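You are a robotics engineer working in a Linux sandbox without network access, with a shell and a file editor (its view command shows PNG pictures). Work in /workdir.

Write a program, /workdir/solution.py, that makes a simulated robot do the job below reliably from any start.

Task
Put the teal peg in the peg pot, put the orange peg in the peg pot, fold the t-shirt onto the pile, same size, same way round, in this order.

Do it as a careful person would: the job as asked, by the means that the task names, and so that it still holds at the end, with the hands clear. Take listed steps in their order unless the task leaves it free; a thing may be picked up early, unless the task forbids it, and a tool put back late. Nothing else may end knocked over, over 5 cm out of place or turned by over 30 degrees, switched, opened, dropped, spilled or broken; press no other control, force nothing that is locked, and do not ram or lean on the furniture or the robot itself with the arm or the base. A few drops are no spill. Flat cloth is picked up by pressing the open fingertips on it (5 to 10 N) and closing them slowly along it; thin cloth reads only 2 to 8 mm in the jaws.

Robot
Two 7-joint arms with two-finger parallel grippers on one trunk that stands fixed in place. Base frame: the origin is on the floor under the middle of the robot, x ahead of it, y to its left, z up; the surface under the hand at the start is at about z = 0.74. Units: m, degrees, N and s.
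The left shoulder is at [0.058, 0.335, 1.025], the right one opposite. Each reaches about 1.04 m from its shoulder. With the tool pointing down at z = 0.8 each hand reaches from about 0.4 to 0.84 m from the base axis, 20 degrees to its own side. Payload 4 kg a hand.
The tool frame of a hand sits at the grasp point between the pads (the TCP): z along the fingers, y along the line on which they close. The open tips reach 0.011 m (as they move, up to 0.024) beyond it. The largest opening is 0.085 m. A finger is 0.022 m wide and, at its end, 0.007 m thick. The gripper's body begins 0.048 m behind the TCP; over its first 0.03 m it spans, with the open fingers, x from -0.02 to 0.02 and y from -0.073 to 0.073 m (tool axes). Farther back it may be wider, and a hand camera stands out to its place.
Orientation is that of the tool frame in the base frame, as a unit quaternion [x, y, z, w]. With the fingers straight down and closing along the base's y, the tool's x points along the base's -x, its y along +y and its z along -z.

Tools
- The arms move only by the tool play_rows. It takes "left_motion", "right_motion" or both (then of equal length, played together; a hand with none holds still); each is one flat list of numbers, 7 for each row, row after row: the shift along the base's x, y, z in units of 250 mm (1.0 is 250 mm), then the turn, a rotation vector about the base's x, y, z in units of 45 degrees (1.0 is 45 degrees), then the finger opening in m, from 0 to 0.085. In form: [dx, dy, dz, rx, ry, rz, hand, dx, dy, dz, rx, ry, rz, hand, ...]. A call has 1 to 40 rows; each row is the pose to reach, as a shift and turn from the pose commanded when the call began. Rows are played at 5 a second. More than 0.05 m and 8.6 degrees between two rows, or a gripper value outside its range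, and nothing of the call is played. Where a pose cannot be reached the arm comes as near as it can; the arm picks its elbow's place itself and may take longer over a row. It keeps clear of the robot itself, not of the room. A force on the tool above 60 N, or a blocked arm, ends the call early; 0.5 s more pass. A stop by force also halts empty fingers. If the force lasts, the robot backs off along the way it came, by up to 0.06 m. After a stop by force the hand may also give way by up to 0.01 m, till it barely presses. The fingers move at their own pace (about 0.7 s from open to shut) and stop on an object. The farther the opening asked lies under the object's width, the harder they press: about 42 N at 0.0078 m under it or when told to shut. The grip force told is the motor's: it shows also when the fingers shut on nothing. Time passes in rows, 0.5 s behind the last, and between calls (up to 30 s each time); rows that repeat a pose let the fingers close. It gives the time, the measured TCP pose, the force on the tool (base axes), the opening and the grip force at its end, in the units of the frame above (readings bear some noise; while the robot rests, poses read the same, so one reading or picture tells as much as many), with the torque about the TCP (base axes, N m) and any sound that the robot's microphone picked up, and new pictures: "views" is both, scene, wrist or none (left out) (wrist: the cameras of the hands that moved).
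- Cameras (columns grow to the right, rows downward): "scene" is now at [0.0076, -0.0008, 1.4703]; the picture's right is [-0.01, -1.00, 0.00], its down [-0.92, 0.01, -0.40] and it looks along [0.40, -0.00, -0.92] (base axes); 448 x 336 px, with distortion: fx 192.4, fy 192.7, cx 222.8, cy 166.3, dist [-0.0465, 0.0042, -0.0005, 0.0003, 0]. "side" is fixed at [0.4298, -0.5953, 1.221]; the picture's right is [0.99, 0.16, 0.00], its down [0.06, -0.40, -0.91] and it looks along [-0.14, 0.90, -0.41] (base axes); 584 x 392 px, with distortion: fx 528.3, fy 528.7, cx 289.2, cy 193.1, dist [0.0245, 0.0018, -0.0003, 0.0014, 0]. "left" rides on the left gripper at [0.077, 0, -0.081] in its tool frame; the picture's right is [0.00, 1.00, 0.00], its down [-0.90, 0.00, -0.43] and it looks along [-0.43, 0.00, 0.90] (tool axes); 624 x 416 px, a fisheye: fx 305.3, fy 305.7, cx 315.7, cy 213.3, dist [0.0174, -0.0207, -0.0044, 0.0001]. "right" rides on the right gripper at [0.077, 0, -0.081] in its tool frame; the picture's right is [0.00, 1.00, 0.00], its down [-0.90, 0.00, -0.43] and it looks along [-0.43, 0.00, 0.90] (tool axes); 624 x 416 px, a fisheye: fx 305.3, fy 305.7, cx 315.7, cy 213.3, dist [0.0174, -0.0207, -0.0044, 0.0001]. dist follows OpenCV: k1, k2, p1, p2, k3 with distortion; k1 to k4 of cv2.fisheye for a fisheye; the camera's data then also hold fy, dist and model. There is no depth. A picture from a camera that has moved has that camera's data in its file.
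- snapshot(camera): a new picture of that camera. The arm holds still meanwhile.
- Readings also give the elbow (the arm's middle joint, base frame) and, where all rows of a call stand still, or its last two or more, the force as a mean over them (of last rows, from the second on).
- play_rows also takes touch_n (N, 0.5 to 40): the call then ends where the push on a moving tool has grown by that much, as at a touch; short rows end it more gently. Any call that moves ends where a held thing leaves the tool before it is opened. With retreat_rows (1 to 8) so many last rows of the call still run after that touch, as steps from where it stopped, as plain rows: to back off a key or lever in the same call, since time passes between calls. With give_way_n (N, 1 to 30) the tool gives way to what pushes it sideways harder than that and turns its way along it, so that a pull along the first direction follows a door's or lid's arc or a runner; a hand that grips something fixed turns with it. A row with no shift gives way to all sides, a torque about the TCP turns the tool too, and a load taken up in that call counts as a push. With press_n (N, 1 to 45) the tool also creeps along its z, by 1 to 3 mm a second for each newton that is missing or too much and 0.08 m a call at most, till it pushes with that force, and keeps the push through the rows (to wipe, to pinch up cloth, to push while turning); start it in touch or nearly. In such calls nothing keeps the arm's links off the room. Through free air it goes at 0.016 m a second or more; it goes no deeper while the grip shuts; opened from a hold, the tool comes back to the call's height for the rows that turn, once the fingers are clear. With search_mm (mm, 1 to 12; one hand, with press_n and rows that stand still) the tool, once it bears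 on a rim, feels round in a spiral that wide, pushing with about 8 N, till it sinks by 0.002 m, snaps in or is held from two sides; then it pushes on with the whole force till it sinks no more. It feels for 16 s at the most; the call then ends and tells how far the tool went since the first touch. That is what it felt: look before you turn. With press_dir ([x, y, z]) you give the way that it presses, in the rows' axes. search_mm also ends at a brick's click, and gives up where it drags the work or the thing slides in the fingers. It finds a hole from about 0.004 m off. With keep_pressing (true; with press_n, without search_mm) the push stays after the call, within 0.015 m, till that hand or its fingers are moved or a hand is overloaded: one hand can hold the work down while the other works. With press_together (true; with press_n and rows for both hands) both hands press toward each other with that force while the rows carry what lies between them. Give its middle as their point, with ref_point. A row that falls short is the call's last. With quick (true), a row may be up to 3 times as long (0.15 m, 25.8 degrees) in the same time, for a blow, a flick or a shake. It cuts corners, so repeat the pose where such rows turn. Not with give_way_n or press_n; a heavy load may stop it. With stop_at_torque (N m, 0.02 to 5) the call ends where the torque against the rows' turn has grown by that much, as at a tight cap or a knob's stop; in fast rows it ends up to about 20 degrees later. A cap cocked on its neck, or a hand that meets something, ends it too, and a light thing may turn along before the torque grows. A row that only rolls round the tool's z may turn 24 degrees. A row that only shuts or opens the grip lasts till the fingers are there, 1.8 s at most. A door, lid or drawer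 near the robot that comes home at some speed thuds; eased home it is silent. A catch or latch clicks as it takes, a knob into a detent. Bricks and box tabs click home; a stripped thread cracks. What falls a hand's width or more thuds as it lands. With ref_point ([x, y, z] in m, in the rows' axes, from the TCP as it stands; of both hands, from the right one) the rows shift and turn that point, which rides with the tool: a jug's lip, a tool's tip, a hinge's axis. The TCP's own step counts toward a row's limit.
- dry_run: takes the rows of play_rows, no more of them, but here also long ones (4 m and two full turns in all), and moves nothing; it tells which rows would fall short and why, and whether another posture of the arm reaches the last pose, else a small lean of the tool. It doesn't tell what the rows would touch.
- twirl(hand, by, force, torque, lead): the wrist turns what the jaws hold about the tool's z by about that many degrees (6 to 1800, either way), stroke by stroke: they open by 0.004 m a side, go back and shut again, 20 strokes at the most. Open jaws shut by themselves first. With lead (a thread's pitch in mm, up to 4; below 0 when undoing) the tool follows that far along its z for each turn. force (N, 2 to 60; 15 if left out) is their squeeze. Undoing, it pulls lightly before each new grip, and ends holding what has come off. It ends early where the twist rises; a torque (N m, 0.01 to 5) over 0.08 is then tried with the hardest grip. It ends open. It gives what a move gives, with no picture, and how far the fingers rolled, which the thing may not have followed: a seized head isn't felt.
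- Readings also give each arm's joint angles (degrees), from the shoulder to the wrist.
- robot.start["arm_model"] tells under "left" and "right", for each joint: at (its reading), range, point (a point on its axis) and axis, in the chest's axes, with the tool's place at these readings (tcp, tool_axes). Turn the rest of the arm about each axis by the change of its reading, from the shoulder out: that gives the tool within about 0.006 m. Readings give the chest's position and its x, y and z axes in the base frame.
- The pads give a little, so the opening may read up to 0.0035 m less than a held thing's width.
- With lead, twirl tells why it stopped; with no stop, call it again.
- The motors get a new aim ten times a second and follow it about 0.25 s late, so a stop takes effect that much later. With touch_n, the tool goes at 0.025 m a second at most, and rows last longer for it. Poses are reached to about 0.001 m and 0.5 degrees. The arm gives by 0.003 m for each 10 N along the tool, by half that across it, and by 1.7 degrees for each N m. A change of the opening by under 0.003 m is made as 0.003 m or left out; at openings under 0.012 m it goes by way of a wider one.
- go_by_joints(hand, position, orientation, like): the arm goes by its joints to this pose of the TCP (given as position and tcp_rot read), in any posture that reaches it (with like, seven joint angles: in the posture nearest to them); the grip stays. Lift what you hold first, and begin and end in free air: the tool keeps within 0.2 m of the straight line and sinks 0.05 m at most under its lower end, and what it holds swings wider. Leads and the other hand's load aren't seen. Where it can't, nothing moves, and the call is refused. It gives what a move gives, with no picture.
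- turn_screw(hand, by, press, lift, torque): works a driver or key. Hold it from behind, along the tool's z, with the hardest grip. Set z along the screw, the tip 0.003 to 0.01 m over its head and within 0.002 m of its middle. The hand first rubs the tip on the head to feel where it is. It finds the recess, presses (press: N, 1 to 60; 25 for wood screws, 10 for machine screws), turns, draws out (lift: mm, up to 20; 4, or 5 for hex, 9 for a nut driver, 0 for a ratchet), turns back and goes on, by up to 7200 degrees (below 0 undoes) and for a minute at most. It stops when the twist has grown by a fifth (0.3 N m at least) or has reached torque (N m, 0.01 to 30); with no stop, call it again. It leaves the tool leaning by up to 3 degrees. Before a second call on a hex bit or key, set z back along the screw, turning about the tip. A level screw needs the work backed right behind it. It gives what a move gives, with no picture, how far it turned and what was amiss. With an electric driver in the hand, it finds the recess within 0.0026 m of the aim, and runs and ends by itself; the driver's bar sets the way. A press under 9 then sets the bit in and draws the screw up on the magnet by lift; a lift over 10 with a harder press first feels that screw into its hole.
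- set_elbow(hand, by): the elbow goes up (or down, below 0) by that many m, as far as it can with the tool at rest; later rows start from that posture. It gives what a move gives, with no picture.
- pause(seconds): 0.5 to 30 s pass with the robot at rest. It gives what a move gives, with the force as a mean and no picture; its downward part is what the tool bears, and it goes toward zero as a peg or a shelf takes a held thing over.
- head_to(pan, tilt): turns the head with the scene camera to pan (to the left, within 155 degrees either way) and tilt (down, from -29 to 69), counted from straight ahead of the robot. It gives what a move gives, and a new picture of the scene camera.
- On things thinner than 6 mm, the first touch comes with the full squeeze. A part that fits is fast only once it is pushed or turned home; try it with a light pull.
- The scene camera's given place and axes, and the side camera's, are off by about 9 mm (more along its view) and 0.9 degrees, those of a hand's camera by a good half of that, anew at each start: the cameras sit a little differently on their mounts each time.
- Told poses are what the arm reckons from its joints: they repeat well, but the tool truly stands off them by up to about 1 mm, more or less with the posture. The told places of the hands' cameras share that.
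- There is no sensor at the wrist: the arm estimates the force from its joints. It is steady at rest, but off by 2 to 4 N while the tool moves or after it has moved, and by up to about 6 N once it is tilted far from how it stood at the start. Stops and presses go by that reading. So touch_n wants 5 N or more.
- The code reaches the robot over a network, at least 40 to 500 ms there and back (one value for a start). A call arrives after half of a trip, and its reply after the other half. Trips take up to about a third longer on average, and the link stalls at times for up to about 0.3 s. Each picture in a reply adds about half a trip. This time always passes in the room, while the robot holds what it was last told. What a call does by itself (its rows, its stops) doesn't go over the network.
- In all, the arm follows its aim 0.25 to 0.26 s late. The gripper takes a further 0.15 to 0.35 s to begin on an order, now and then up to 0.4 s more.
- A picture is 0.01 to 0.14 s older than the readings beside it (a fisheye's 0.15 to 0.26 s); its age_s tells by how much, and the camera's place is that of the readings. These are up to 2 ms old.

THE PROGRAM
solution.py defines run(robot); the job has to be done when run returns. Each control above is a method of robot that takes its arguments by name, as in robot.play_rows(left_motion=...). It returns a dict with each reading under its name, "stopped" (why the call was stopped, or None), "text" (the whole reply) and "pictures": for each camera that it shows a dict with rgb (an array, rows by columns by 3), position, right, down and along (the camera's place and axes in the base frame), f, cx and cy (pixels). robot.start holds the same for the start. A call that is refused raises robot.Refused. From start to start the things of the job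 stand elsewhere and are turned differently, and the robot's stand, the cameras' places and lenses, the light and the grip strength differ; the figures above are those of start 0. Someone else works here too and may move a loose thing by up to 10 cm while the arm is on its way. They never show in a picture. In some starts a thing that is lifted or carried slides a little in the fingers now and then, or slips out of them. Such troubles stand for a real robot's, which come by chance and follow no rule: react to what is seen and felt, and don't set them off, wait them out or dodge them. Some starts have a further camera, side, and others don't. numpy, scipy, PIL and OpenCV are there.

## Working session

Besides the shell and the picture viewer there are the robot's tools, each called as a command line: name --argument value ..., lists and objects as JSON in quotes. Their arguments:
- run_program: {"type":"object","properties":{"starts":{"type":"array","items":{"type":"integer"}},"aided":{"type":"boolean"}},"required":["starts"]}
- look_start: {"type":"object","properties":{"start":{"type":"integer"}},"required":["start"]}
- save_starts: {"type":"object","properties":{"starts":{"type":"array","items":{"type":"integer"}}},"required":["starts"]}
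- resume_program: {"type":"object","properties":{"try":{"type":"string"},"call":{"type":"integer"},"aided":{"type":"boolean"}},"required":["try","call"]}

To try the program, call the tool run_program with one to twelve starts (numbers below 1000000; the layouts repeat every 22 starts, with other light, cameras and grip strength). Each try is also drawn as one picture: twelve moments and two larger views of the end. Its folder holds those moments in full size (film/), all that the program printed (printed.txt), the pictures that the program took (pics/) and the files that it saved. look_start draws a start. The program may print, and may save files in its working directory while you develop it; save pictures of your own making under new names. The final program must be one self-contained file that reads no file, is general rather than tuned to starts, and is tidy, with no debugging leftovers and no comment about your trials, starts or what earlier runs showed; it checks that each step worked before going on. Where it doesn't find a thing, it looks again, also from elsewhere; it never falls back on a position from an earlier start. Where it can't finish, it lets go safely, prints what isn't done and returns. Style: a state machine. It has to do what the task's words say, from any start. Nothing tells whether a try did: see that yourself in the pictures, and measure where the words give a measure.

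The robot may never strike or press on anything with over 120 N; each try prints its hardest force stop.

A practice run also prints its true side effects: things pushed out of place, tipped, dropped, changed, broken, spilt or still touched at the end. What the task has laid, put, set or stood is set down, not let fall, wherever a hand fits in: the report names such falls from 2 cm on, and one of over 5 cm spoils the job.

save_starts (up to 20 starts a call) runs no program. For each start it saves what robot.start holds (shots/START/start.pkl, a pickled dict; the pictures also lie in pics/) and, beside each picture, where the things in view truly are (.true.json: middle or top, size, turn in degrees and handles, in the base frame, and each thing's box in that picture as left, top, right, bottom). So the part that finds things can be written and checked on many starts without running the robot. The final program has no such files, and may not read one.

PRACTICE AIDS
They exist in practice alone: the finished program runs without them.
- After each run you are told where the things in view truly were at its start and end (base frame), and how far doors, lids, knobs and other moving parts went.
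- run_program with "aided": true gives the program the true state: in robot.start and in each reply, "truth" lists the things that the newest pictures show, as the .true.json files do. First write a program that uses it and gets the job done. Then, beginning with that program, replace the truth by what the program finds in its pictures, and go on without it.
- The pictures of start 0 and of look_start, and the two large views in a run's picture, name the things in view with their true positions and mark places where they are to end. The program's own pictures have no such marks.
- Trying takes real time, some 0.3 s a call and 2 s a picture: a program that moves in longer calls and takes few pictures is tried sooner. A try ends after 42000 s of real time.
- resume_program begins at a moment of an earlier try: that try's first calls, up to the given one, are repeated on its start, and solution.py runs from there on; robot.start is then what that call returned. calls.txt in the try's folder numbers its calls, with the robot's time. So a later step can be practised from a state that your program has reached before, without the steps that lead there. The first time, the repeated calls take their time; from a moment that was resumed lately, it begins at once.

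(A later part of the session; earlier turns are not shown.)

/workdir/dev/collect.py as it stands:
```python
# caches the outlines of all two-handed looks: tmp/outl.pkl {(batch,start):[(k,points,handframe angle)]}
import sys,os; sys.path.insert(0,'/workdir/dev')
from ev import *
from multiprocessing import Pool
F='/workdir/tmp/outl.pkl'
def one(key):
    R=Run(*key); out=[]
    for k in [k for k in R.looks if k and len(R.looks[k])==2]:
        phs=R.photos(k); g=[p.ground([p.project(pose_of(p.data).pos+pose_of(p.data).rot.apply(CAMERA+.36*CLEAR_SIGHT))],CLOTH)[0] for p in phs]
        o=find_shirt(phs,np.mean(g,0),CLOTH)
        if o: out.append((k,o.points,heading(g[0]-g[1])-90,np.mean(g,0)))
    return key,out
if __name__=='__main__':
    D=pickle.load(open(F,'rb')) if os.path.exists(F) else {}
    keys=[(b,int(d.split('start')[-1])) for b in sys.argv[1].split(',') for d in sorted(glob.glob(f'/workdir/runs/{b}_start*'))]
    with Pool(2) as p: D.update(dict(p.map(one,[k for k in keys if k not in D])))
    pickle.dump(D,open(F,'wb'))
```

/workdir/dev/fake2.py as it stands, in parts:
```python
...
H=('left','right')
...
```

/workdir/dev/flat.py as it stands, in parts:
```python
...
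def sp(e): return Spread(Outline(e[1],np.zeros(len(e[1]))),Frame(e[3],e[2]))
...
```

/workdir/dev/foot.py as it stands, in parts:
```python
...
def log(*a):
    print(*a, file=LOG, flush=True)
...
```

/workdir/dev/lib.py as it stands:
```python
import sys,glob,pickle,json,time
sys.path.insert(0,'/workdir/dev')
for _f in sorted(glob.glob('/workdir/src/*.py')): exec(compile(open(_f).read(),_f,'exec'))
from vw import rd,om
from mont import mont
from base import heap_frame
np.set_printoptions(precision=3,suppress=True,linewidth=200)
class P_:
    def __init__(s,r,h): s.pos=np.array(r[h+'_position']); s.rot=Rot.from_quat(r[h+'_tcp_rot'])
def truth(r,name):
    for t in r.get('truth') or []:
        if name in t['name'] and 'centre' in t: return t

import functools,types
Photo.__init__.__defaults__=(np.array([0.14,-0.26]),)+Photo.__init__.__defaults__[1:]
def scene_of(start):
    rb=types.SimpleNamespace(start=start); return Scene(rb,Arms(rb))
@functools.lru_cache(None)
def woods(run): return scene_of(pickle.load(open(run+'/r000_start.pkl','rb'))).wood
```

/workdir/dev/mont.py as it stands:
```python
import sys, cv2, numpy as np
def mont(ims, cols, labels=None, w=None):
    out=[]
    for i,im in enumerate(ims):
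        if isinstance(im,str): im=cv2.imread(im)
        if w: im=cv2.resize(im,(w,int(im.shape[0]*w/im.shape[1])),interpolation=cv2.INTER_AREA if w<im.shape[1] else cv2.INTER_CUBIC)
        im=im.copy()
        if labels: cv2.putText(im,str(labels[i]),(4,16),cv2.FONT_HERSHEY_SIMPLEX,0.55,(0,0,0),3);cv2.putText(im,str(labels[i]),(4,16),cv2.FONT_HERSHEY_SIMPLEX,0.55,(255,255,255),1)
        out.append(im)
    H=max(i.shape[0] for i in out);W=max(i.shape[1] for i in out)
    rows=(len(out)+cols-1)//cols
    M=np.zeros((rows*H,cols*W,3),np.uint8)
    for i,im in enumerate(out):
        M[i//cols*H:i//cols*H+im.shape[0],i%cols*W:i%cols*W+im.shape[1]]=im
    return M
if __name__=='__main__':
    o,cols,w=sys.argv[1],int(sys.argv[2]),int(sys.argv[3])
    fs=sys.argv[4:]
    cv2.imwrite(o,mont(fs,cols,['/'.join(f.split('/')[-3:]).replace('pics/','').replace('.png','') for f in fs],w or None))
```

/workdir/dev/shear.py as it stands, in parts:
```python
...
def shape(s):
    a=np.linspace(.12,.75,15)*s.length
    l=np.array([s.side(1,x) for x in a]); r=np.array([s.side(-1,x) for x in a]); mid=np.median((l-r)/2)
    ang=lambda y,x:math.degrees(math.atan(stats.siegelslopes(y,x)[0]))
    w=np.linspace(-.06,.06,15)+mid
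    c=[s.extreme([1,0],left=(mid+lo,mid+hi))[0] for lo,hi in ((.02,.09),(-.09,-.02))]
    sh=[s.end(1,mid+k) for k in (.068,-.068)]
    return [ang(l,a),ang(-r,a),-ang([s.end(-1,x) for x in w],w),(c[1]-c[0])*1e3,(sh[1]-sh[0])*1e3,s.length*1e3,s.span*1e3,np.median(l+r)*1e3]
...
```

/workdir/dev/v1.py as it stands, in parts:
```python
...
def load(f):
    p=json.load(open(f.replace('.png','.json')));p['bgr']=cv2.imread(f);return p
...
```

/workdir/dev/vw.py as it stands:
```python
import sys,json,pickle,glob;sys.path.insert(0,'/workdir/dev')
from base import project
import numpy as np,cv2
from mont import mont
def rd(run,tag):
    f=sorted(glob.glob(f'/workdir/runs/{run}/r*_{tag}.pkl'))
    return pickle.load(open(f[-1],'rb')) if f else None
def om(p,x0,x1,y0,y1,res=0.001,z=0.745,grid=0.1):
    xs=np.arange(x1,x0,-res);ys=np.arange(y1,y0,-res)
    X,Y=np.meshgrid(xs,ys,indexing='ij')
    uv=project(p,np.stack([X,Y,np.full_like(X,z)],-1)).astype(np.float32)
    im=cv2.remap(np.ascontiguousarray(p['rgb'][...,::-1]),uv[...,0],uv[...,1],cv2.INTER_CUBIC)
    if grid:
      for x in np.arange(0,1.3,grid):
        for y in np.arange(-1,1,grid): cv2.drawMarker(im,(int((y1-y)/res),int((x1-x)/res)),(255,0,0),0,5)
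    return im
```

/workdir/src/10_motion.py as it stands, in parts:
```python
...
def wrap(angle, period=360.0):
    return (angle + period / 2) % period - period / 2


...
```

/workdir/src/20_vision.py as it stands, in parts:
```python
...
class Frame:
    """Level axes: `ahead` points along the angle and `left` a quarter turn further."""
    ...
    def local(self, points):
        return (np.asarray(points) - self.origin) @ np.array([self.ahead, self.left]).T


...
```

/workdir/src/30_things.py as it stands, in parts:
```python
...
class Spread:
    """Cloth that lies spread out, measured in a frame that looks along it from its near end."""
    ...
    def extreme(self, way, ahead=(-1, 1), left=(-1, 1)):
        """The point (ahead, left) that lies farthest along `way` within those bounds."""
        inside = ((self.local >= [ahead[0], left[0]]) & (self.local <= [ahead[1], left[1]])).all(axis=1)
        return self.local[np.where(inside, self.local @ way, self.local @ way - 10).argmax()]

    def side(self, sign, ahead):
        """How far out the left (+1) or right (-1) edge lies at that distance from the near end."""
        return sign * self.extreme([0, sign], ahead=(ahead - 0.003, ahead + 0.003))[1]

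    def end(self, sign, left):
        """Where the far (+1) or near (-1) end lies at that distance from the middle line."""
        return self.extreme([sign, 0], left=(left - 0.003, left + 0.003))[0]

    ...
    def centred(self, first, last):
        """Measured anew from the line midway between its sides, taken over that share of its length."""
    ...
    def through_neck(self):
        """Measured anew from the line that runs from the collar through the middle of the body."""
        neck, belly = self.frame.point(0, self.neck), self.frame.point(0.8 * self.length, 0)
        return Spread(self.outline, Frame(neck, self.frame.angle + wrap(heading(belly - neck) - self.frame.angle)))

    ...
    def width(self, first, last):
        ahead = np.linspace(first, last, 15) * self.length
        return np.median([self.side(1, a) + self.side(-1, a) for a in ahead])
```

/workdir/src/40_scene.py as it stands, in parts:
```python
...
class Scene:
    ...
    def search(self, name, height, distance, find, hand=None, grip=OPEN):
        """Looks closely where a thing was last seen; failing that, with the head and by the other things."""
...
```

```bash
cd /workdir && cat dev/leans.py; cat > dev/xf.py <<'EOF'
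# truth-based: where the neck lands in the cross fold and on the pile
import sys; sys.path.insert(0,'/workdir/dev')
from lib import *
import re
rows=[]
for f in sorted(glob.glob('/workdir/runs/0[12]*_start*/log.txt')):
    st=None; T={}; pin=None; creep=0; pile=None; short=None
    for l in open(f):
        if l.startswith('== '): st=l[3:].strip()
        m=re.search(r"TRUE own (.*) neck (\[.*?\]) open .* corners (.*)",l)
        if m and not (st=='straighten' and st in T): T[st]=[np.array(eval(g)) for g in m.groups()]
        if "PINCH {'tag': 'fold_across'" in l: pin=eval(l.split('PINCH')[1])
        if 'CREEP' in l: creep=float(l.split()[1])
        if 'SHORT' in l: short=l.split()[1:]
        m=re.match(r' +search pile (\{.*\})',l)
        if m: d=eval(m.group(1)); pile=Frame(np.array(d['origin']),d['angle'])
    if not all(k in T for k in ('fold_right_side','fold_across','straighten')) or not pin: continue
    n=int(f.split('start')[1].split('/')[0]); H=pin['hands']; ang=wrap(H['left'][1]-90,180)
    fr=Frame((np.array(H['left'][0][:2])+H['right'][0][:2])/2,ang); L=lambda p,fr=fr:fr.local(np.asarray(p)[...,:2])[...,1]*1000
    a,b,c=T['fold_right_side'],T['fold_across'],T['straighten']
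    hem=lambda t,fr=fr:L(t[0][:2],fr).mean()
    far=lambda t:sorted(L(t[2][np.argsort(fr.local(t[2][:,:2])[:,0])[2:]]))
    print(f.split('/')[3][:3],n,'L%d'%(n%22),'y %.2f'%fr.origin[1],'aside %3.0f'%(-creep*1000),'| neck before %3.0f after %3.0f moved %3.0f'%(L(a[1]),L(b[1]),L(b[1])-L(a[1])),'| hem %3.0f -> %3.0f'%(hem(a),hem(b)),'strip end',np.round(far(a)),'| pile: neck %3.0f hem %3.0f creep %3.0f'%(L(c[1],pile),hem(c,pile),L(c[1],pile)-hem(c,pile)-L(b[1])+hem(b)),short)
EOF
python dev/xf.py
```

```text
import sys; sys.path.insert(0,'/workdir/dev')
import fake2, numpy as np, types, glob, io, contextlib
from multiprocessing import Pool
def one(n):
    m=types.ModuleType('sol'); sys.modules['sol']=m; G=m.__dict__
    for f in sorted(glob.glob('/workdir/src/*.py')): exec(compile(open(f).read(),f,'exec'),G)
    G['Photo'].wood_tint=lambda *a:np.array([.137,-.256]); G['mount_offset']=lambda *a:(np.zeros(3),0.5)
    R=fake2.Fake(n); J=G['Job']; out={}
    for name in [k for k,v in vars(J).items() if callable(v) and v.__code__.co_argcount==1 and k not in('run','__init__','not_done','first_ready')]:
        def w(f,name=name):
            def g(self): R.tag=name; R.job=self; return f(self)
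            g.__name__=name; return g
        setattr(J,name,w(getattr(J,name)))
    sw=G['Handling'].swing
    def swing(s,ends,h):
        fr=R.job.shirt.frame; loc=lambda p:[p.fingers[:2]@fr.ahead,p.fingers[:2]@fr.left]
        out[R.tag]={k:loc(s.arms.pose[k])+loc(e) for k,e in ends.items()}; return sw(s,ends,h)
    G['Handling'].swing=swing
    fl=G['Transfer'].flight
    def flight(t):
        fr=t.goal; e=t.landing(t.shortfall)[-1]; f0=t.shirt.frame
        out['stack']={k:[t.held[k].fingers[:2]@f0.ahead,t.held[k].fingers[:2]@f0.left,e[k].fingers[:2]@fr.ahead,e[k].fingers[:2]@fr.left] for k in e}; return fl(t)
    G['Transfer'].flight=flight
    with contextlib.redirect_stdout(io.StringIO()): G['run'](R)
    return out
if __name__=='__main__':
    obs={0:[8,0,-6],1:[-3],2:[0,0],3:[-8,-3],4:[0],5:[0],6:[10,-5],7:[0,10],8:[0],9:[8,15],10:[12,10,20],11:[0,0],12:[5,15,12],13:[-5,-3],15:[3,20,12],16:[-8,0],17:[0,22],18:[0,0],19:[0],20:[8,8,0],21:[-15,-10]}
    with Pool(2) as p: O=dict(zip(obs,p.map(one,list(obs))))
    import pickle; pickle.dump((obs,O),open('/workdir/tmp/leans.pkl','wb'))
    f=lambda v:' '.join(f'{x:5.2f}' for x in v)
    for n,o in O.items(): print(f'{n:2d}','cross L',f(o['fold_across']['left']),'R',f(o['fold_across']['right']),'| stack L',f(o['stack']['left']),'R',f(o['stack']['right']),obs[n])
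016 100 L12 y -0.11 aside   0 | neck before  12 after   9 moved  -3 | hem  12 ->  -2 strip end [-67.  75.] | pile: neck  -4 hem -23 creep   9 ['0.048', '30', 'left']
016 81 L15 y -0.22 aside   0 | neck before   8 after  11 moved   3 | hem  -4 ->  10 strip end [-74.  82.] | pile: neck   8 hem  15 creep  -9 ['0.016', '20', 'left']
016 84 L18 y -0.16 aside   0 | neck before  -3 after   1 moved   4 | hem  -8 -> -10 strip end [-77.  82.] | pile: neck   7 hem  -3 creep  -1 ['0.0', '20', 'left']
016 88 L0 y -0.05 aside   0 | neck before   6 after   7 moved   1 | hem -10 ->  -1 strip end [-85.  85.] | pile: neck   4 hem   1 creep  -5 ['0.0', '30', 'left']
016 89 L1 y -0.08 aside   0 | neck before  -2 after   5 moved   7 | hem  -4 ->  -1 strip end [-72.  83.] | pile: neck   0 hem  -0 creep  -6 ['0.0', '20', 'left']
016 90 L2 y -0.09 aside   0 | neck before  -1 after  19 moved  20 | hem   2 ->  -3 strip end [-73.  78.] | pile: neck  -1 hem -19 creep  -3 ['0.0', '0', 'left']
016 91 L3 y -0.24 aside   0 | neck before  11 after  12 moved   2 | hem  -1 -> -11 strip end [-75.  73.] | pile: neck  -1 hem -20 creep  -4 ['0.0', '30', 'left']
016 92 L4 y -0.07 aside   0 | neck before  -2 after  -6 moved  -4 | hem   8 ->   5 strip end [-81.  81.] | pile: neck  -7 hem   2 creep   2 ['0.0', '0', 'left']
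016 94 L6 y -0.10 aside   0 | neck before   7 after   9 moved   2 | hem   2 ->   1 strip end [-77.  74.] | pile: neck  26 hem   8 creep   9 ['0.0', '20', 'left']
016 96 L8 y -0.10 aside   0 | neck before  10 after  12 moved   2 | hem  10 ->   3 strip end [-67.  87.] | pile: neck  14 hem  -2 creep   7 ['0.0', '0', 'left']
016 98 L10 y -0.10 aside   0 | neck before  -7 after -17 moved -10 | hem -10 ->  -2 strip end [-88.  84.] | pile: neck -21 hem -11 creep   5 ['0.0', '0', 'left']
016 99 L11 y -0.18 aside   0 | neck before   2 after   1 moved  -1 | hem  -6 ->  -9 strip end [-70.  70.] | pile: neck   7 hem   9 creep -11 ['0.036', '30', 'left']
019 200 L2 y -0.09 aside   0 | neck before   0 after  -8 moved  -8 | hem  -8 ->  -0 strip end [-79.  85.] | pile: neck  -5 hem  -4 creep   7 ['0.0', '20', 'left']
019 204 L6 y -0.07 aside   0 | neck before  -6 after  -4 moved   2 | hem  -6 -> -12 strip end [-83.  74.] | pile: neck   9 hem  -2 creep   3 ['0.0', '20', 'left']
019 210 L12 y -0.12 aside   0 | neck before   7 after  44 moved  37 | hem  -1 ->   8 strip end [-75.  79.] | pile: neck  41 hem  12 creep  -7 ['0.072', '10', 'left']
019 311 L3 y -0.24 aside   0 | neck before   7 after  11 moved   4 | hem   2 ->  -4 strip end [-61.  73.] | pile: neck  10 hem  -2 creep  -3 ['0.0', '20', 'left']
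019 313 L5 y -0.01 aside   0 | neck before   6 after   2 moved  -4 | hem -10 ->  -8 strip end [-81.  83.] | pile: neck   2 hem  -3 creep  -6 ['0.0', '20', 'left']
019 317 L9 y -0.16 aside   0 | neck before -10 after -11 moved  -1 | hem   0 ->   6 strip end [-74.  69.] | pile: neck -14 hem   8 creep  -5 ['0.0', '20', 'left']
019 318 L10 y -0.11 aside   0 | neck before   4 after  -7 moved -11 | hem   1 ->   9 strip end [-79.  79.] | pile: neck -24 hem  -4 creep  -4 ['0.0', '20', 'left']
019 319 L11 y -0.18 aside   0 | neck before  11 after  -3 moved -13 | hem  -3 ->   8 strip end [-68.  80.] | pile: neck  18 hem  22 creep   7 ['0.028', '30', 'left']
019 320 L12 y -0.11 aside   0 | neck before  11 after   9 moved  -2 | hem   0 ->  -4 strip end [-71.  74.] | pile: neck  11 hem -12 creep  10 ['0.032', '30', 'left']
019 326 L18 y -0.17 aside   0 | neck before  13 after   2 moved -11 | hem  10 ->  11 strip end [-76.  83.] | pile: neck  -1 hem   5 creep   4 ['0.0', '20', 'left']
019 328 L20 y -0.12 aside   0 | neck before   3 after   6 moved   3 | hem  -4 ->  16 strip end [-71.  74.] | pile: neck  -5 hem  18 creep -13 ['0.008', '30', 'left']
019 329 L21 y 0.24 aside   0 | neck before  14 after  17 moved   3 | hem -13 -> -14 strip end [-67.  63.] | pile: neck  18 hem  -8 creep  -4 ['0.0', '20', 'left']
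022 330 L0 y -0.04 aside   0 | neck before  -6 after -12 moved  -6 | hem  -1 ->   8 strip end [-72.  89.] | pile: neck -25 hem  -2 creep  -3 ['0.0', '20', 'left']
022 333 L3 y -0.20 aside   0 | neck before -26 after -23 moved   3 | hem -14 ->  -7 strip end [-74.  71.] | pile: neck -30 hem  -7 creep  -7 ['0.0', '20', 'left']
022 337 L7 y -0.13 aside   0 | neck before  -5 after  17 moved  21 | hem  -2 ->  -4 strip end [-77.  86.] | pile: neck -12 hem  -2 creep -31 ['0.0', '20', 'left']
022 339 L9 y -0.17 aside   0 | neck before  -0 after  -2 moved  -2 | hem   1 ->   6 strip end [-74.  71.] | pile: neck  -6 hem  10 creep  -8 ['0.0', '20', 'left']
022 340 L10 y -0.09 aside   0 | neck before  -9 after -16 moved  -6 | hem  -8 ->  -2 strip end [-90.  73.] | pile: neck -15 hem  -3 creep   1 ['0.0', '20', 'left']
022 342 L12 y -0.11 aside   0 | neck before   9 after   8 moved  -1 | hem   5 ->   1 strip end [-71.  77.] | pile: neck  -0 hem  -5 creep  -2 ['0.044', '30', 'left']
022 343 L13 y -0.09 aside   0 | neck before   8 after  -3 moved -11 | hem   9 ->   3 strip end [-70.  79.] | pile: neck   3 hem   3 creep   6 ['0.0', '20', 'left']
022 345 L15 y -0.18 aside   0 | neck before  -5 after   5 moved  10 | hem   4 ->   7 strip end [-63.  74.] | pile: neck   3 hem  16 creep -10 ['0.02', '20', 'left']
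022 347 L17 y -0.17 aside   0 | neck before  12 after  12 moved   0 | hem   2 ->   5 strip end [-80.  77.] | pile: neck   1 hem   9 creep -16 ['0.012', '20', 'left']
022 348 L18 y -0.15 aside   0 | neck before  -4 after   1 moved   5 | hem  10 ->  -0 strip end [-71.  76.] | pile: neck  18 hem  12 creep   5 ['0.0', '20', 'left']
022 350 L20 y -0.10 aside   0 | neck before   7 after  -3 moved -10 | hem   4 ->  -3 strip end [-74.  90.] | pile: neck  10 hem  14 creep  -3 ['0.016', '30', 'left']
022 351 L21 y 0.23 aside   0 | neck before  12 after  17 moved   5 | hem -15 -> -22 strip end [-87.  84.] | pile: neck  16 hem   2 creep -26 ['0.0', '10', 'left']
023 352 L0 y -0.05 aside   0 | neck before  -0 after   4 moved   4 | hem  -3 ->  -1 strip end [-77.  74.] | pile: neck -16 hem -11 creep -10 ['0.0', '20', 'left']
023 354 L2 y -0.10 aside   0 | neck before  10 after  13 moved   3 | hem  13 ->   2 strip end [-71.  69.] | pile: neck  27 hem  10 creep   6 ['0.0', '20', 'left']
023 355 L3 y -0.23 aside   0 | neck before   4 after   8 moved   4 | hem   5 ->   9 strip end [-76.  85.] | pile: neck   6 hem  10 creep  -3 ['0.0', '20', 'left']
023 358 L6 y -0.11 aside   0 | neck before   9 after   9 moved   1 | hem  -2 ->   4 strip end [-79.  90.] | pile: neck   5 hem   1 creep  -2 ['0.0', '20', 'left']
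023 359 L7 y -0.14 aside   0 | neck before   2 after  -3 moved  -5 | hem -14 -> -16 strip end [-68.  85.] | pile: neck   9 hem  -6 creep   2 ['0.0', '20', 'left']
023 362 L10 y -0.10 aside   0 | neck before  -8 after -10 moved  -2 | hem  11 ->   8 strip end [-71.  70.] | pile: neck  -3 hem   8 creep   6 ['0.0', '20', 'left']
023 363 L11 y -0.16 aside   0 | neck before -14 after -11 moved   3 | hem -11 -> -11 strip end [-79.  72.] | pile: neck  10 hem  15 creep  -4 ['0.028', '30', 'left']
023 364 L12 y -0.07 aside   0 | neck before  -5 after  -7 moved  -1 | hem   2 ->   0 strip end [-73.  75.] | pile: neck   0 hem  14 creep  -7 ['0.052', '30', 'left']
023 367 L15 y -0.17 aside   0 | neck before  -3 after  -9 moved  -6 | hem  -3 ->   3 strip end [-75.  84.] | pile: neck  -6 hem  11 creep  -5 ['0.02', '20', 'left']
023 368 L16 y -0.12 aside   0 | neck before -13 after -12 moved   1 | hem  -2 ->  -2 strip end [-77.  81.] | pile: neck -10 hem  -4 creep   4 ['0.0', '20', 'left']
023 372 L20 y -0.12 aside   0 | neck before  -5 after  -5 moved  -1 | hem   7 ->  10 strip end [-75.  80.] | pile: neck -17 hem  11 creep -13 ['0.004', '30', 'left']
028 383 L9 y -0.17 aside   7 | neck before   8 after  19 moved  11 | hem   6 ->  -3 strip end [-76.  76.] | pile: neck  22 hem   4 creep  -4 ['0.0', '20', 'left']
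028 384 L10 y -0.13 aside   7 | neck before   9 after  26 moved  18 | hem  -5 -> -15 strip end [-78.  79.] | pile: neck  11 hem -21 creep  -9 ['0.0', '20', 'left']
028 386 L12 y -0.10 aside   8 | neck before  15 after  16 moved   1 | hem  -1 -> -14 strip end [-77.  85.] | pile: neck  -4 hem -43 creep   9 ['0.036', '30', 'left']
028 389 L15 y -0.18 aside  11 | neck before   7 after  24 moved  17 | hem   9 ->  12 strip end [-79.  81.] | pile: neck   3 hem  14 creep -23 ['0.012', '20', 'left']
028 391 L17 y -0.14 aside  10 | neck before  -6 after   7 moved  12 | hem  -6 ->   0 strip end [-85.  80.] | pile: neck  -4 hem  -1 creep -10 ['0.012', '20', 'left']
028 395 L21 y 0.21 aside  -0 | neck before  -3 after  42 moved  45 | hem  -7 ->  -2 strip end [-67.  84.] | pile: neck  47 hem  -2 creep   5 ['0.0', '20', 'left']
028 405 L9 y -0.16 aside   7 | neck before -16 after -13 moved   3 | hem  -5 ->   2 strip end [-83.  73.] | pile: neck -25 hem  -4 creep  -6 ['0.0', '20', 'left']
028 406 L10 y -0.11 aside   6 | neck before  -4 after   5 moved   9 | hem  16 ->  23 strip end [-70.  78.] | pile: neck  -7 hem  18 creep  -7 ['0.0', '20', 'left']
028 408 L12 y -0.10 aside   8 | neck before  -0 after  -3 moved  -3 | hem   1 ->   1 strip end [-74.  83.] | pile: neck  10 hem   7 creep   6 ['0.048', '30', 'left']
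028 411 L15 y -0.17 aside  11 | neck before  -3 after   2 moved   5 | hem  -2 ->  10 strip end [-80.  73.] | pile: neck  -6 hem   7 creep  -5 ['0.016', '20', 'left']
028 413 L17 y -0.15 aside  10 | neck before   4 after  11 moved   8 | hem  -2 ->   3 strip end [-76.  80.] | pile: neck  -1 hem   7 creep -16 ['0.012', '30', 'left']
028 417 L21 y 0.23 aside   0 | neck before  13 after  15 moved   2 | hem -10 -> -23 strip end [-64.  76.] | pile: neck  31 hem -13 creep   6 ['0.0', '20', 'left']
```

```bash
cd /workdir && cat dev/strips.py dev/flat.py; cat dev/sleeves.py; python dev/collect.py 028; python - <<'EOF'
import pickle,collections
D=pickle.load(open('/workdir/tmp/outl.pkl','rb')); print(collections.Counter(k[0] for k in D))
EOF
```

```text
# fold lines of the strip and size of the packet, from the outline cache
import sys,os; sys.path.insert(0,'/workdir/dev')
from flat import *
A=[.06,.1,.16,.22,.3,.4]
for key,L in D.items():
    if key[0] not in sys.argv[1]: continue
    S=[sp(e) for e in L]
    pk=[i for i,s in enumerate(S) if i and s.length<.3 and s.span<.27]
    if not pk: continue
    i=pk[0]; flat=S[i-3].centred(.52,.92); f=flat.through_neck().frame
    one,two=(Spread(S[k].outline,f) for k in (i-2,i-1)); p=S[i].centred(.15,.8); b=S[i].outline.tightest_box()
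    print(f'{key[0][1:]}/{key[1]}','sl',mm([flat.local[:,1].max(),-flat.local[:,1].min()]),'L1',mm([one.side(1,a) for a in A]),'L2',mm([two.side(1,a) for a in A]),'R',mm([two.side(-1,a) for a in A]),'W',mm([two.side(1,a)+two.side(-1,a) for a in A]),'pk',mm([p.length,p.span,p.width(.15,.8),b.width]))
import sys,os; sys.path.insert(0,'/workdir/dev')
from ev import *
D=pickle.load(open('/workdir/tmp/outl.pkl','rb'))
def sp(e): return Spread(Outline(e[1],np.zeros(len(e[1]))),Frame(e[3],e[2]))
def neck2(self):
    lefts = np.arange(-0.11, 0.11, 0.002); ends = [self.end(-1, left) for left in lefts]; probes = np.array([0.022, 0.041, 0.045, 0.049, 0.066])
    def so(middle):
        corners = []
        for sign in (1, -1):
            inside, *corner, outside = np.interp(middle + sign * probes, lefts, ends); corners.append((inside + outside) / 2 - min(corner))
        return (min(corners) + np.mean(corners)) / 2
    m=max(np.arange(-0.04, 0.04, 0.001), key=so); return m,so(m)
if __name__=='__main__':
  for key,L in D.items():
    if key[0] not in sys.argv[1]: continue
    o=f'{key[0][1:]}/{key[1]}'
    for e in L[1:]:
        s=sp(e)
        if s.length<.33 or s.width(.52,.92)<.28: continue
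        s=s.centred(.52,.92); m,q=neck2(s)
        o+=f" | L{s.length*1e3:.0f} n{m*1e3:.0f} q{q*1e3:.0f} sh{mm([s.end(-1,m+.115),s.end(-1,m-.115)])} sl{mm([s.local[:,1].max(),-s.local[:,1].min()])}".replace(', ',',')
    print(o)
# close-ups of a sleeve through the two-handed looks
import sys,re; sys.path.insert(0,'/workdir/dev')
from flat import *
ims=[];lab=[]
for b,n,side in eval(sys.argv[1]):
    R=Run(b,n); L=D[b,n]; row=[]
    for i,e in enumerate(L):
        s=sp(e)
        if i and (s.length<.33 or s.width(.52,.92)<.28): continue
        p=s.frame.point(*s.extreme([0,side]))-side*s.frame.left*.04
        ph=[q for q,h in zip(R.photos(e[0]),R.looks[e[0]]) if SIDE[h]==side]
        row.append((view(ph,Frame(p,s.frame.angle),.748,.09,.00057)[0],f'{n} {side} #{i}'))
    row=row[:4]+[(row[0][0]*0,'')]*(4-len(row))
    ims+=[r[0] for r in row]; lab+=[r[1] for r in row]
cv2.imwrite('/workdir/tmp/a.png',mont(ims,4,lab))
Counter({'013': 12, '014': 12, '016': 12, '017': 12, '019': 12, '022': 12, '023': 12, '028': 12, '024': 11, '025': 10})
```

```bash
cd /workdir && cat > dev/reg2.py <<'EOF'
import sys,os; sys.path.insert(0,'/workdir/dev')
from flat import *
A=[.05,.08,.12,.16,.22,.3,.4]; rows=[]
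for key,L in D.items():
    if key[0]<'016': continue
    S=[sp(e) for e in L]
    pk=[i for i,s in enumerate(S) if i and s.length<.3 and s.span<.27]
    if not pk: continue
    i=pk[0]; flat=S[i-3].centred(.52,.92).through_neck(); f=flat.frame
    if flat.width(.52,.92)<.28: continue
    one,two=(Spread(S[k].outline,f) for k in (i-2,i-1))
    r=dict(key=key,L1=[one.side(1,a) for a in A],L2=[two.side(1,a) for a in A],R=[two.side(-1,a) for a in A])
    for nm,s,sg in (('l',flat,1),('r',one,-1)):
        sl=s.extreme([-0.2,sg],ahead=(.08,.14))[0]-.015
        r[nm]=dict(sl=sl,out=s.side(sg,sl),prof=[s.side(sg,a) for a in (.05,.07,.09,.11,.13,.15,.17,.19)],body=s.side(sg,.25),hem=s.side(sg,.4),sh=s.end(-1,sg*.115))
    r['surplus']=np.median([one.side(1,a) for a in np.linspace(.06,.4,9)])-.0845
    rows.append(r)
pickle.dump(rows,open('/workdir/tmp/reg2.pkl','wb'))
M=lambda k:np.array([r[k] for r in rows])*1000
print(len(rows),A)
for k in ('L1','L2','R'): print(k,'median',np.median(M(k),0).round(1),'sd',M(k).std(0).round(1),'mad',(1.48*np.median(abs(M(k)-np.median(M(k),0)),0)).round(1))
W=M('L2')+M('R'); print('W',np.median(W,0).round(1),W.std(0).round(1)); O=(M('R')-M('L2'))/2; print('neck off',O.mean(0).round(1),O.std(0).round(1))
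for nm,k in (('l','L1'),('r','R')):
    y=M(k)[:,1:3].mean(1)+(np.clip(M('surplus')/2,-5,12) if nm=='r' else 0)
    print(nm,'y',y.mean().round(1),y.std().round(1))
    for ft in ('sl','out','body','sh'):
        x=np.array([r[nm][ft] for r in rows])*1000; print('  ',ft,x.mean().round(1),x.std().round(1),'corr',np.corrcoef(x,y)[0,1].round(2),'slope',np.polyfit(x,y,1)[0].round(2))
    P=np.array([r[nm]['prof'] for r in rows])*1000; print('   prof corr',[np.corrcoef(P[:,j],y)[0,1].round(2) for j in range(P.shape[1])])
EOF
python dev/reg2.py
```

```text
90 [0.05, 0.08, 0.12, 0.16, 0.22, 0.3, 0.4]
L1 median [85.8 88.1 87.3 85.2 86.7 85.5 77.3] sd [9.6 8.8 7.5 6.7 6.1 5.5 8.7] mad [ 7.   6.7  5.3  5.5  5.   5.9 11.6]
L2 median [85.2 87.5 86.2 83.9 84.3 84.5 82.5] sd [10.   9.4  8.1  7.4  7.1  6.3  7.8] mad [7.7 6.8 6.3 6.6 6.7 7.1 8. ]
R median [79.4 83.5 84.1 83.9 83.3 83.  79.3] sd [9.2 8.9 8.2 7.4 6.9 6.4 8.7] mad [8.  7.8 6.4 6.1 6.1 6.2 8.1]
W [164.9 171.2 169.3 166.5 167.5 167.5 163.1] [11.1 10.3  8.6  7.3  6.6  6.1  7.8]
neck off [-2.3 -1.6 -0.6  0.2 -0.4 -0.9 -2.3] [7.8 7.6 6.9 6.5 6.2 5.6 7.3]
l y 87.3 8.1
   sl 101.4 14.9 corr 0.06 slope 0.03
   out 209.9 17.9 corr -0.04 slope -0.02
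   body 161.2 3.1 corr 0.13 slope 0.34
   sh 32.9 4.6 corr -0.08 slope -0.14
   prof corr [np.float64(-0.09), np.float64(-0.13), np.float64(-0.13), np.float64(-0.08), np.float64(-0.05), np.float64(-0.1), np.float64(-0.15), np.float64(0.09)]
r y 84.9 8.1
   sl 111.0 11.7 corr 0.03 slope 0.02
   out 210.1 15.0 corr -0.21 slope -0.11
   body 157.2 4.7 corr 0.03 slope 0.06
   sh 35.5 4.7 corr -0.11 slope -0.19
   prof corr [np.float64(0.03), np.float64(-0.07), np.float64(-0.15), np.float64(-0.2), np.float64(-0.21), np.float64(-0.25), np.float64(-0.3), np.float64(-0.24)]
```

```bash
cd /workdir && cat > dev/fan.py <<'EOF'
import sys,os; sys.path.insert(0,'/workdir/dev')
from flat import *
A=np.array([.26,.31,.36,.40]); E=[]
for key,L in D.items():
    if key[0]<'016': continue
    S=[sp(e) for e in L]
    pk=[i for i,s in enumerate(S) if i and s.length<.3 and s.span<.27]
    if not pk: continue
    i=pk[0]; st=S[i-1].centred(.15,.9); p=Spread(S[i].outline,st.frame); a0=st.frame.local(p.frame.origin)[0]
    lo=np.array([[st.side(s,a) for a in A] for s in (1,-1)]); up=np.array([[st.side(s,2*.232-a) for a in A] for s in (1,-1)]); pp=np.array([[p.side(s,a-a0) for a in A] for s in (1,-1)])
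    ex=pp-np.maximum(lo,up); E.append(ex)
    if key[0]>='024': print(key[0],key[1],'L%d'%(key[1]%22),'fold',mm(a0),'len',mm(p.length),'lower',mm(lo),'upper',mm(up),'excess',mm(ex))
E=np.array(E)*1000; print(E.mean(0).round(1),E.std(0).round(1),sep='\n')
EOF
python dev/fan.py | tr -d ',' | cut -c1-200
```

```text
024 213 L15 fold 237 len 230 lower [[83 84 86 86] [85 84 82 80]] upper [[84 84 90 91] [85 87 85 84]] excess [[6 3 -3 -3] [-1 -5 -5 -1]]
024 214 L16 fold 236 len 241 lower [[80 80 80 80] [81 80 79 77]] upper [[83 83 92 88] [82 85 85 83]] excess [[-2 -4 -11 -6] [0 -1 -1 2]]
024 215 L17 fold 235 len 237 lower [[82 83 83 83] [84 84 83 81]] upper [[82 83 88 89] [85 82 81 79]] excess [[5 5 0 -2] [-2 -1 -1 0]]
024 216 L18 fold 231 len 239 lower [[85 84 87 85] [87 85 81 78]] upper [[86 87 89 89] [87 88 88 89]] excess [[5 3 2 -2] [-3 2 -2 -8]]
024 217 L19 fold 228 len 225 lower [[87 85 83 77] [82 84 83 79]] upper [[87 86 90 87] [83 86 93 90]] excess [[6 8 -2 -3] [0 -2 -6 -8]]
024 218 L20 fold 230 len 212 lower [[87 87 82 81] [87 86 83 83]] upper [[86 85 88 90] [89 89 88 86]] excess [[0 2 -2 -7] [2 1 -2 -5]]
024 219 L21 fold 229 len 231 lower [[81 82 82 83] [82 83 82 81]] upper [[80 79 84 88] [82 83 80 72]] excess [[4 2 -1 -7] [-1 2 3 4]]
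024 220 L0 fold 231 len 232 lower [[87 87 85 84] [87 88 86 84]] upper [[86 86 88 90] [87 88 89 87]] excess [[1 1 -5 -5] [7 9 2 3]]
024 221 L1 fold 232 len 227 lower [[82 81 82 81] [83 82 81 78]] upper [[83 82 87 84] [83 83 84 84]] excess [[2 3 -3 0] [3 6 1 -4]]
024 222 L2 fold 226 len 227 lower [[91 90 88 87] [90 89 89 88]] upper [[91 90 93 91] [91 91 91 91]] excess [[1 3 -2 -1] [7 4 1 -5]]
024 223 L3 fold 228 len 217 lower [[83 83 85 86] [84 83 81 79]] upper [[81 80 82 83] [81 81 81 77]] excess [[0 3 5 5] [4 2 1 1]]
025 224 L4 fold 228 len 238 lower [[87 85 84 84] [84 84 84 84]] upper [[85 82 82 80] [83 82 82 79]] excess [[-4 0 -3 -3] [4 6 6 5]]
025 225 L5 fold 232 len 231 lower [[89 87 84 82] [88 88 86 83]] upper [[88 88 90 88] [88 88 90 89]] excess [[8 8 5 10] [-5 -7 -8 -10]]
025 226 L6 fold 234 len 237 lower [[81 80 80 80] [81 81 80 78]] upper [[82 79 81 79] [82 81 81 77]] excess [[-5 0 -4 -1] [5 5 4 6]]
025 227 L7 fold 233 len 227 lower [[81 79 84 86] [80 80 85 85]] upper [[81 79 77 74] [76 79 79 73]] excess [[-2 1 -1 -1] [3 9 4 6]]
025 228 L8 fold 231 len 230 lower [[88 88 86 85] [90 90 86 82]] upper [[87 85 84 85] [85 82 85 87]] excess [[1 4 7 8] [-3 -1 -1 -9]]
025 229 L9 fold 237 len 248 lower [[84 88 88 87] [88 84 84 85]] upper [[86 87 91 92] [89 88 88 89]] excess [[7 8 3 -2] [-6 -7 -6 -6]]
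025 230 L10 fold 241 len 220 lower [[84 84 84 86] [86 85 85 80]] upper [[83 85 89 89] [85 82 80 77]] excess [[12 13 8 9] [-11 -12 -11 -11]]
025 231 L11 fold 230 len 232 lower [[82 82 79 76] [81 83 80 76]] upper [[82 81 85 80] [81 83 83 81]] excess [[-2 -3 -8 -4] [6 7 9 4]]
025 232 L12 fold 245 len 220 lower [[84 85 83 81] [83 85 84 79]] upper [[89 89 93 89] [79 89 97 98]] excess [[-4 0 -7 -5] [-2 3 0 -4]]
025 233 L13 fold 233 len 216 lower [[84 83 82 82] [83 84 83 79]] upper [[84 83 80 83] [83 84 84 81]] excess [[-2 -1 0 -4] [2 3 4 2]]
028 383 L9 fold 244 len 225 lower [[87 86 81 77] [88 85 82 81]] upper [[89 88 90 85] [88 87 90 88]] excess [[-2 -1 -9 -3] [-4 2 0 3]]
028 384 L10 fold 230 len 229 lower [[83 85 86 85] [86 86 84 82]] upper [[84 88 94 97] [86 85 86 83]] excess [[4 4 9 9] [-1 2 5 9]]
028 386 L12 fold 246 len 231 lower [[84 87 89 92] [87 87 82 76]] upper [[87 89 92 94] [89 89 89 87]] excess [[2 2 -1 -1] [-5 -1 1 3]]
028 389 L15 fold 233 len 232 lower [[80 81 80 77] [80 79 79 80]] upper [[77 81 84 90] [81 81 83 88]] excess [[10 8 9 8] [-5 -4 -5 -10]]
028 395 L21 fold 230 len 204 lower [[76 78 81 82] [77 79 76 75]] upper [[76 72 70 65] [77 74 65 56]] excess [[15 16 13 13] [-4 -5 -2 -1]]
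028 405 L9 fold 234 len 226 lower [[86 84 78 77] [77 82 85 86]] upper [[84 81 83 85] [77 82 84 84]] excess [[10 11 11 8] [-1 -3 -4 -8]]
028 406 L10 fold 240 len 225 lower [[84 82 78 77] [84 83 81 77]] upper [[85 83 85 87] [84 86 87 85]] excess [[6 6 0 -1] [-4 -6 -10 -13]]
028 408 L12 fold 236 len 220 lower [[83 82 83 84] [84 83 79 77]] upper [[82 81 86 86] [84 82 80 71]] excess [[4 5 2 3] [-2 -2 -1 1]]
028 411 L15 fold 221 len 243 lower [[81 81 81 79] [81 81 81 81]] upper [[81 79 81 83] [81 81 82 80]] excess [[6 9 12 12] [-2 -5 -8 -8]]
028 413 L17 fold 243 len 220 lower [[82 82 82 82] [83 82 84 81]] upper [[83 83 90 89] [84 83 84 80]] excess [[13 12 4 3] [-11 -5 -6 -3]]
028 417 L21 fold 241 len 219 lower [[79 80 77 75] [82 78 76 70]] upper [[80 81 86 84] [83 81 80 79]] excess [[-5 -5 -9 -9] [11 16 20 17]]
[[ 0.7  3.8  0.7  0.6]
 [-1.   0.7 -0.  -0.3]]
[[14.5  5.4  6.   6.3]
 [ 6.7  5.5  5.5  6. ]]
```

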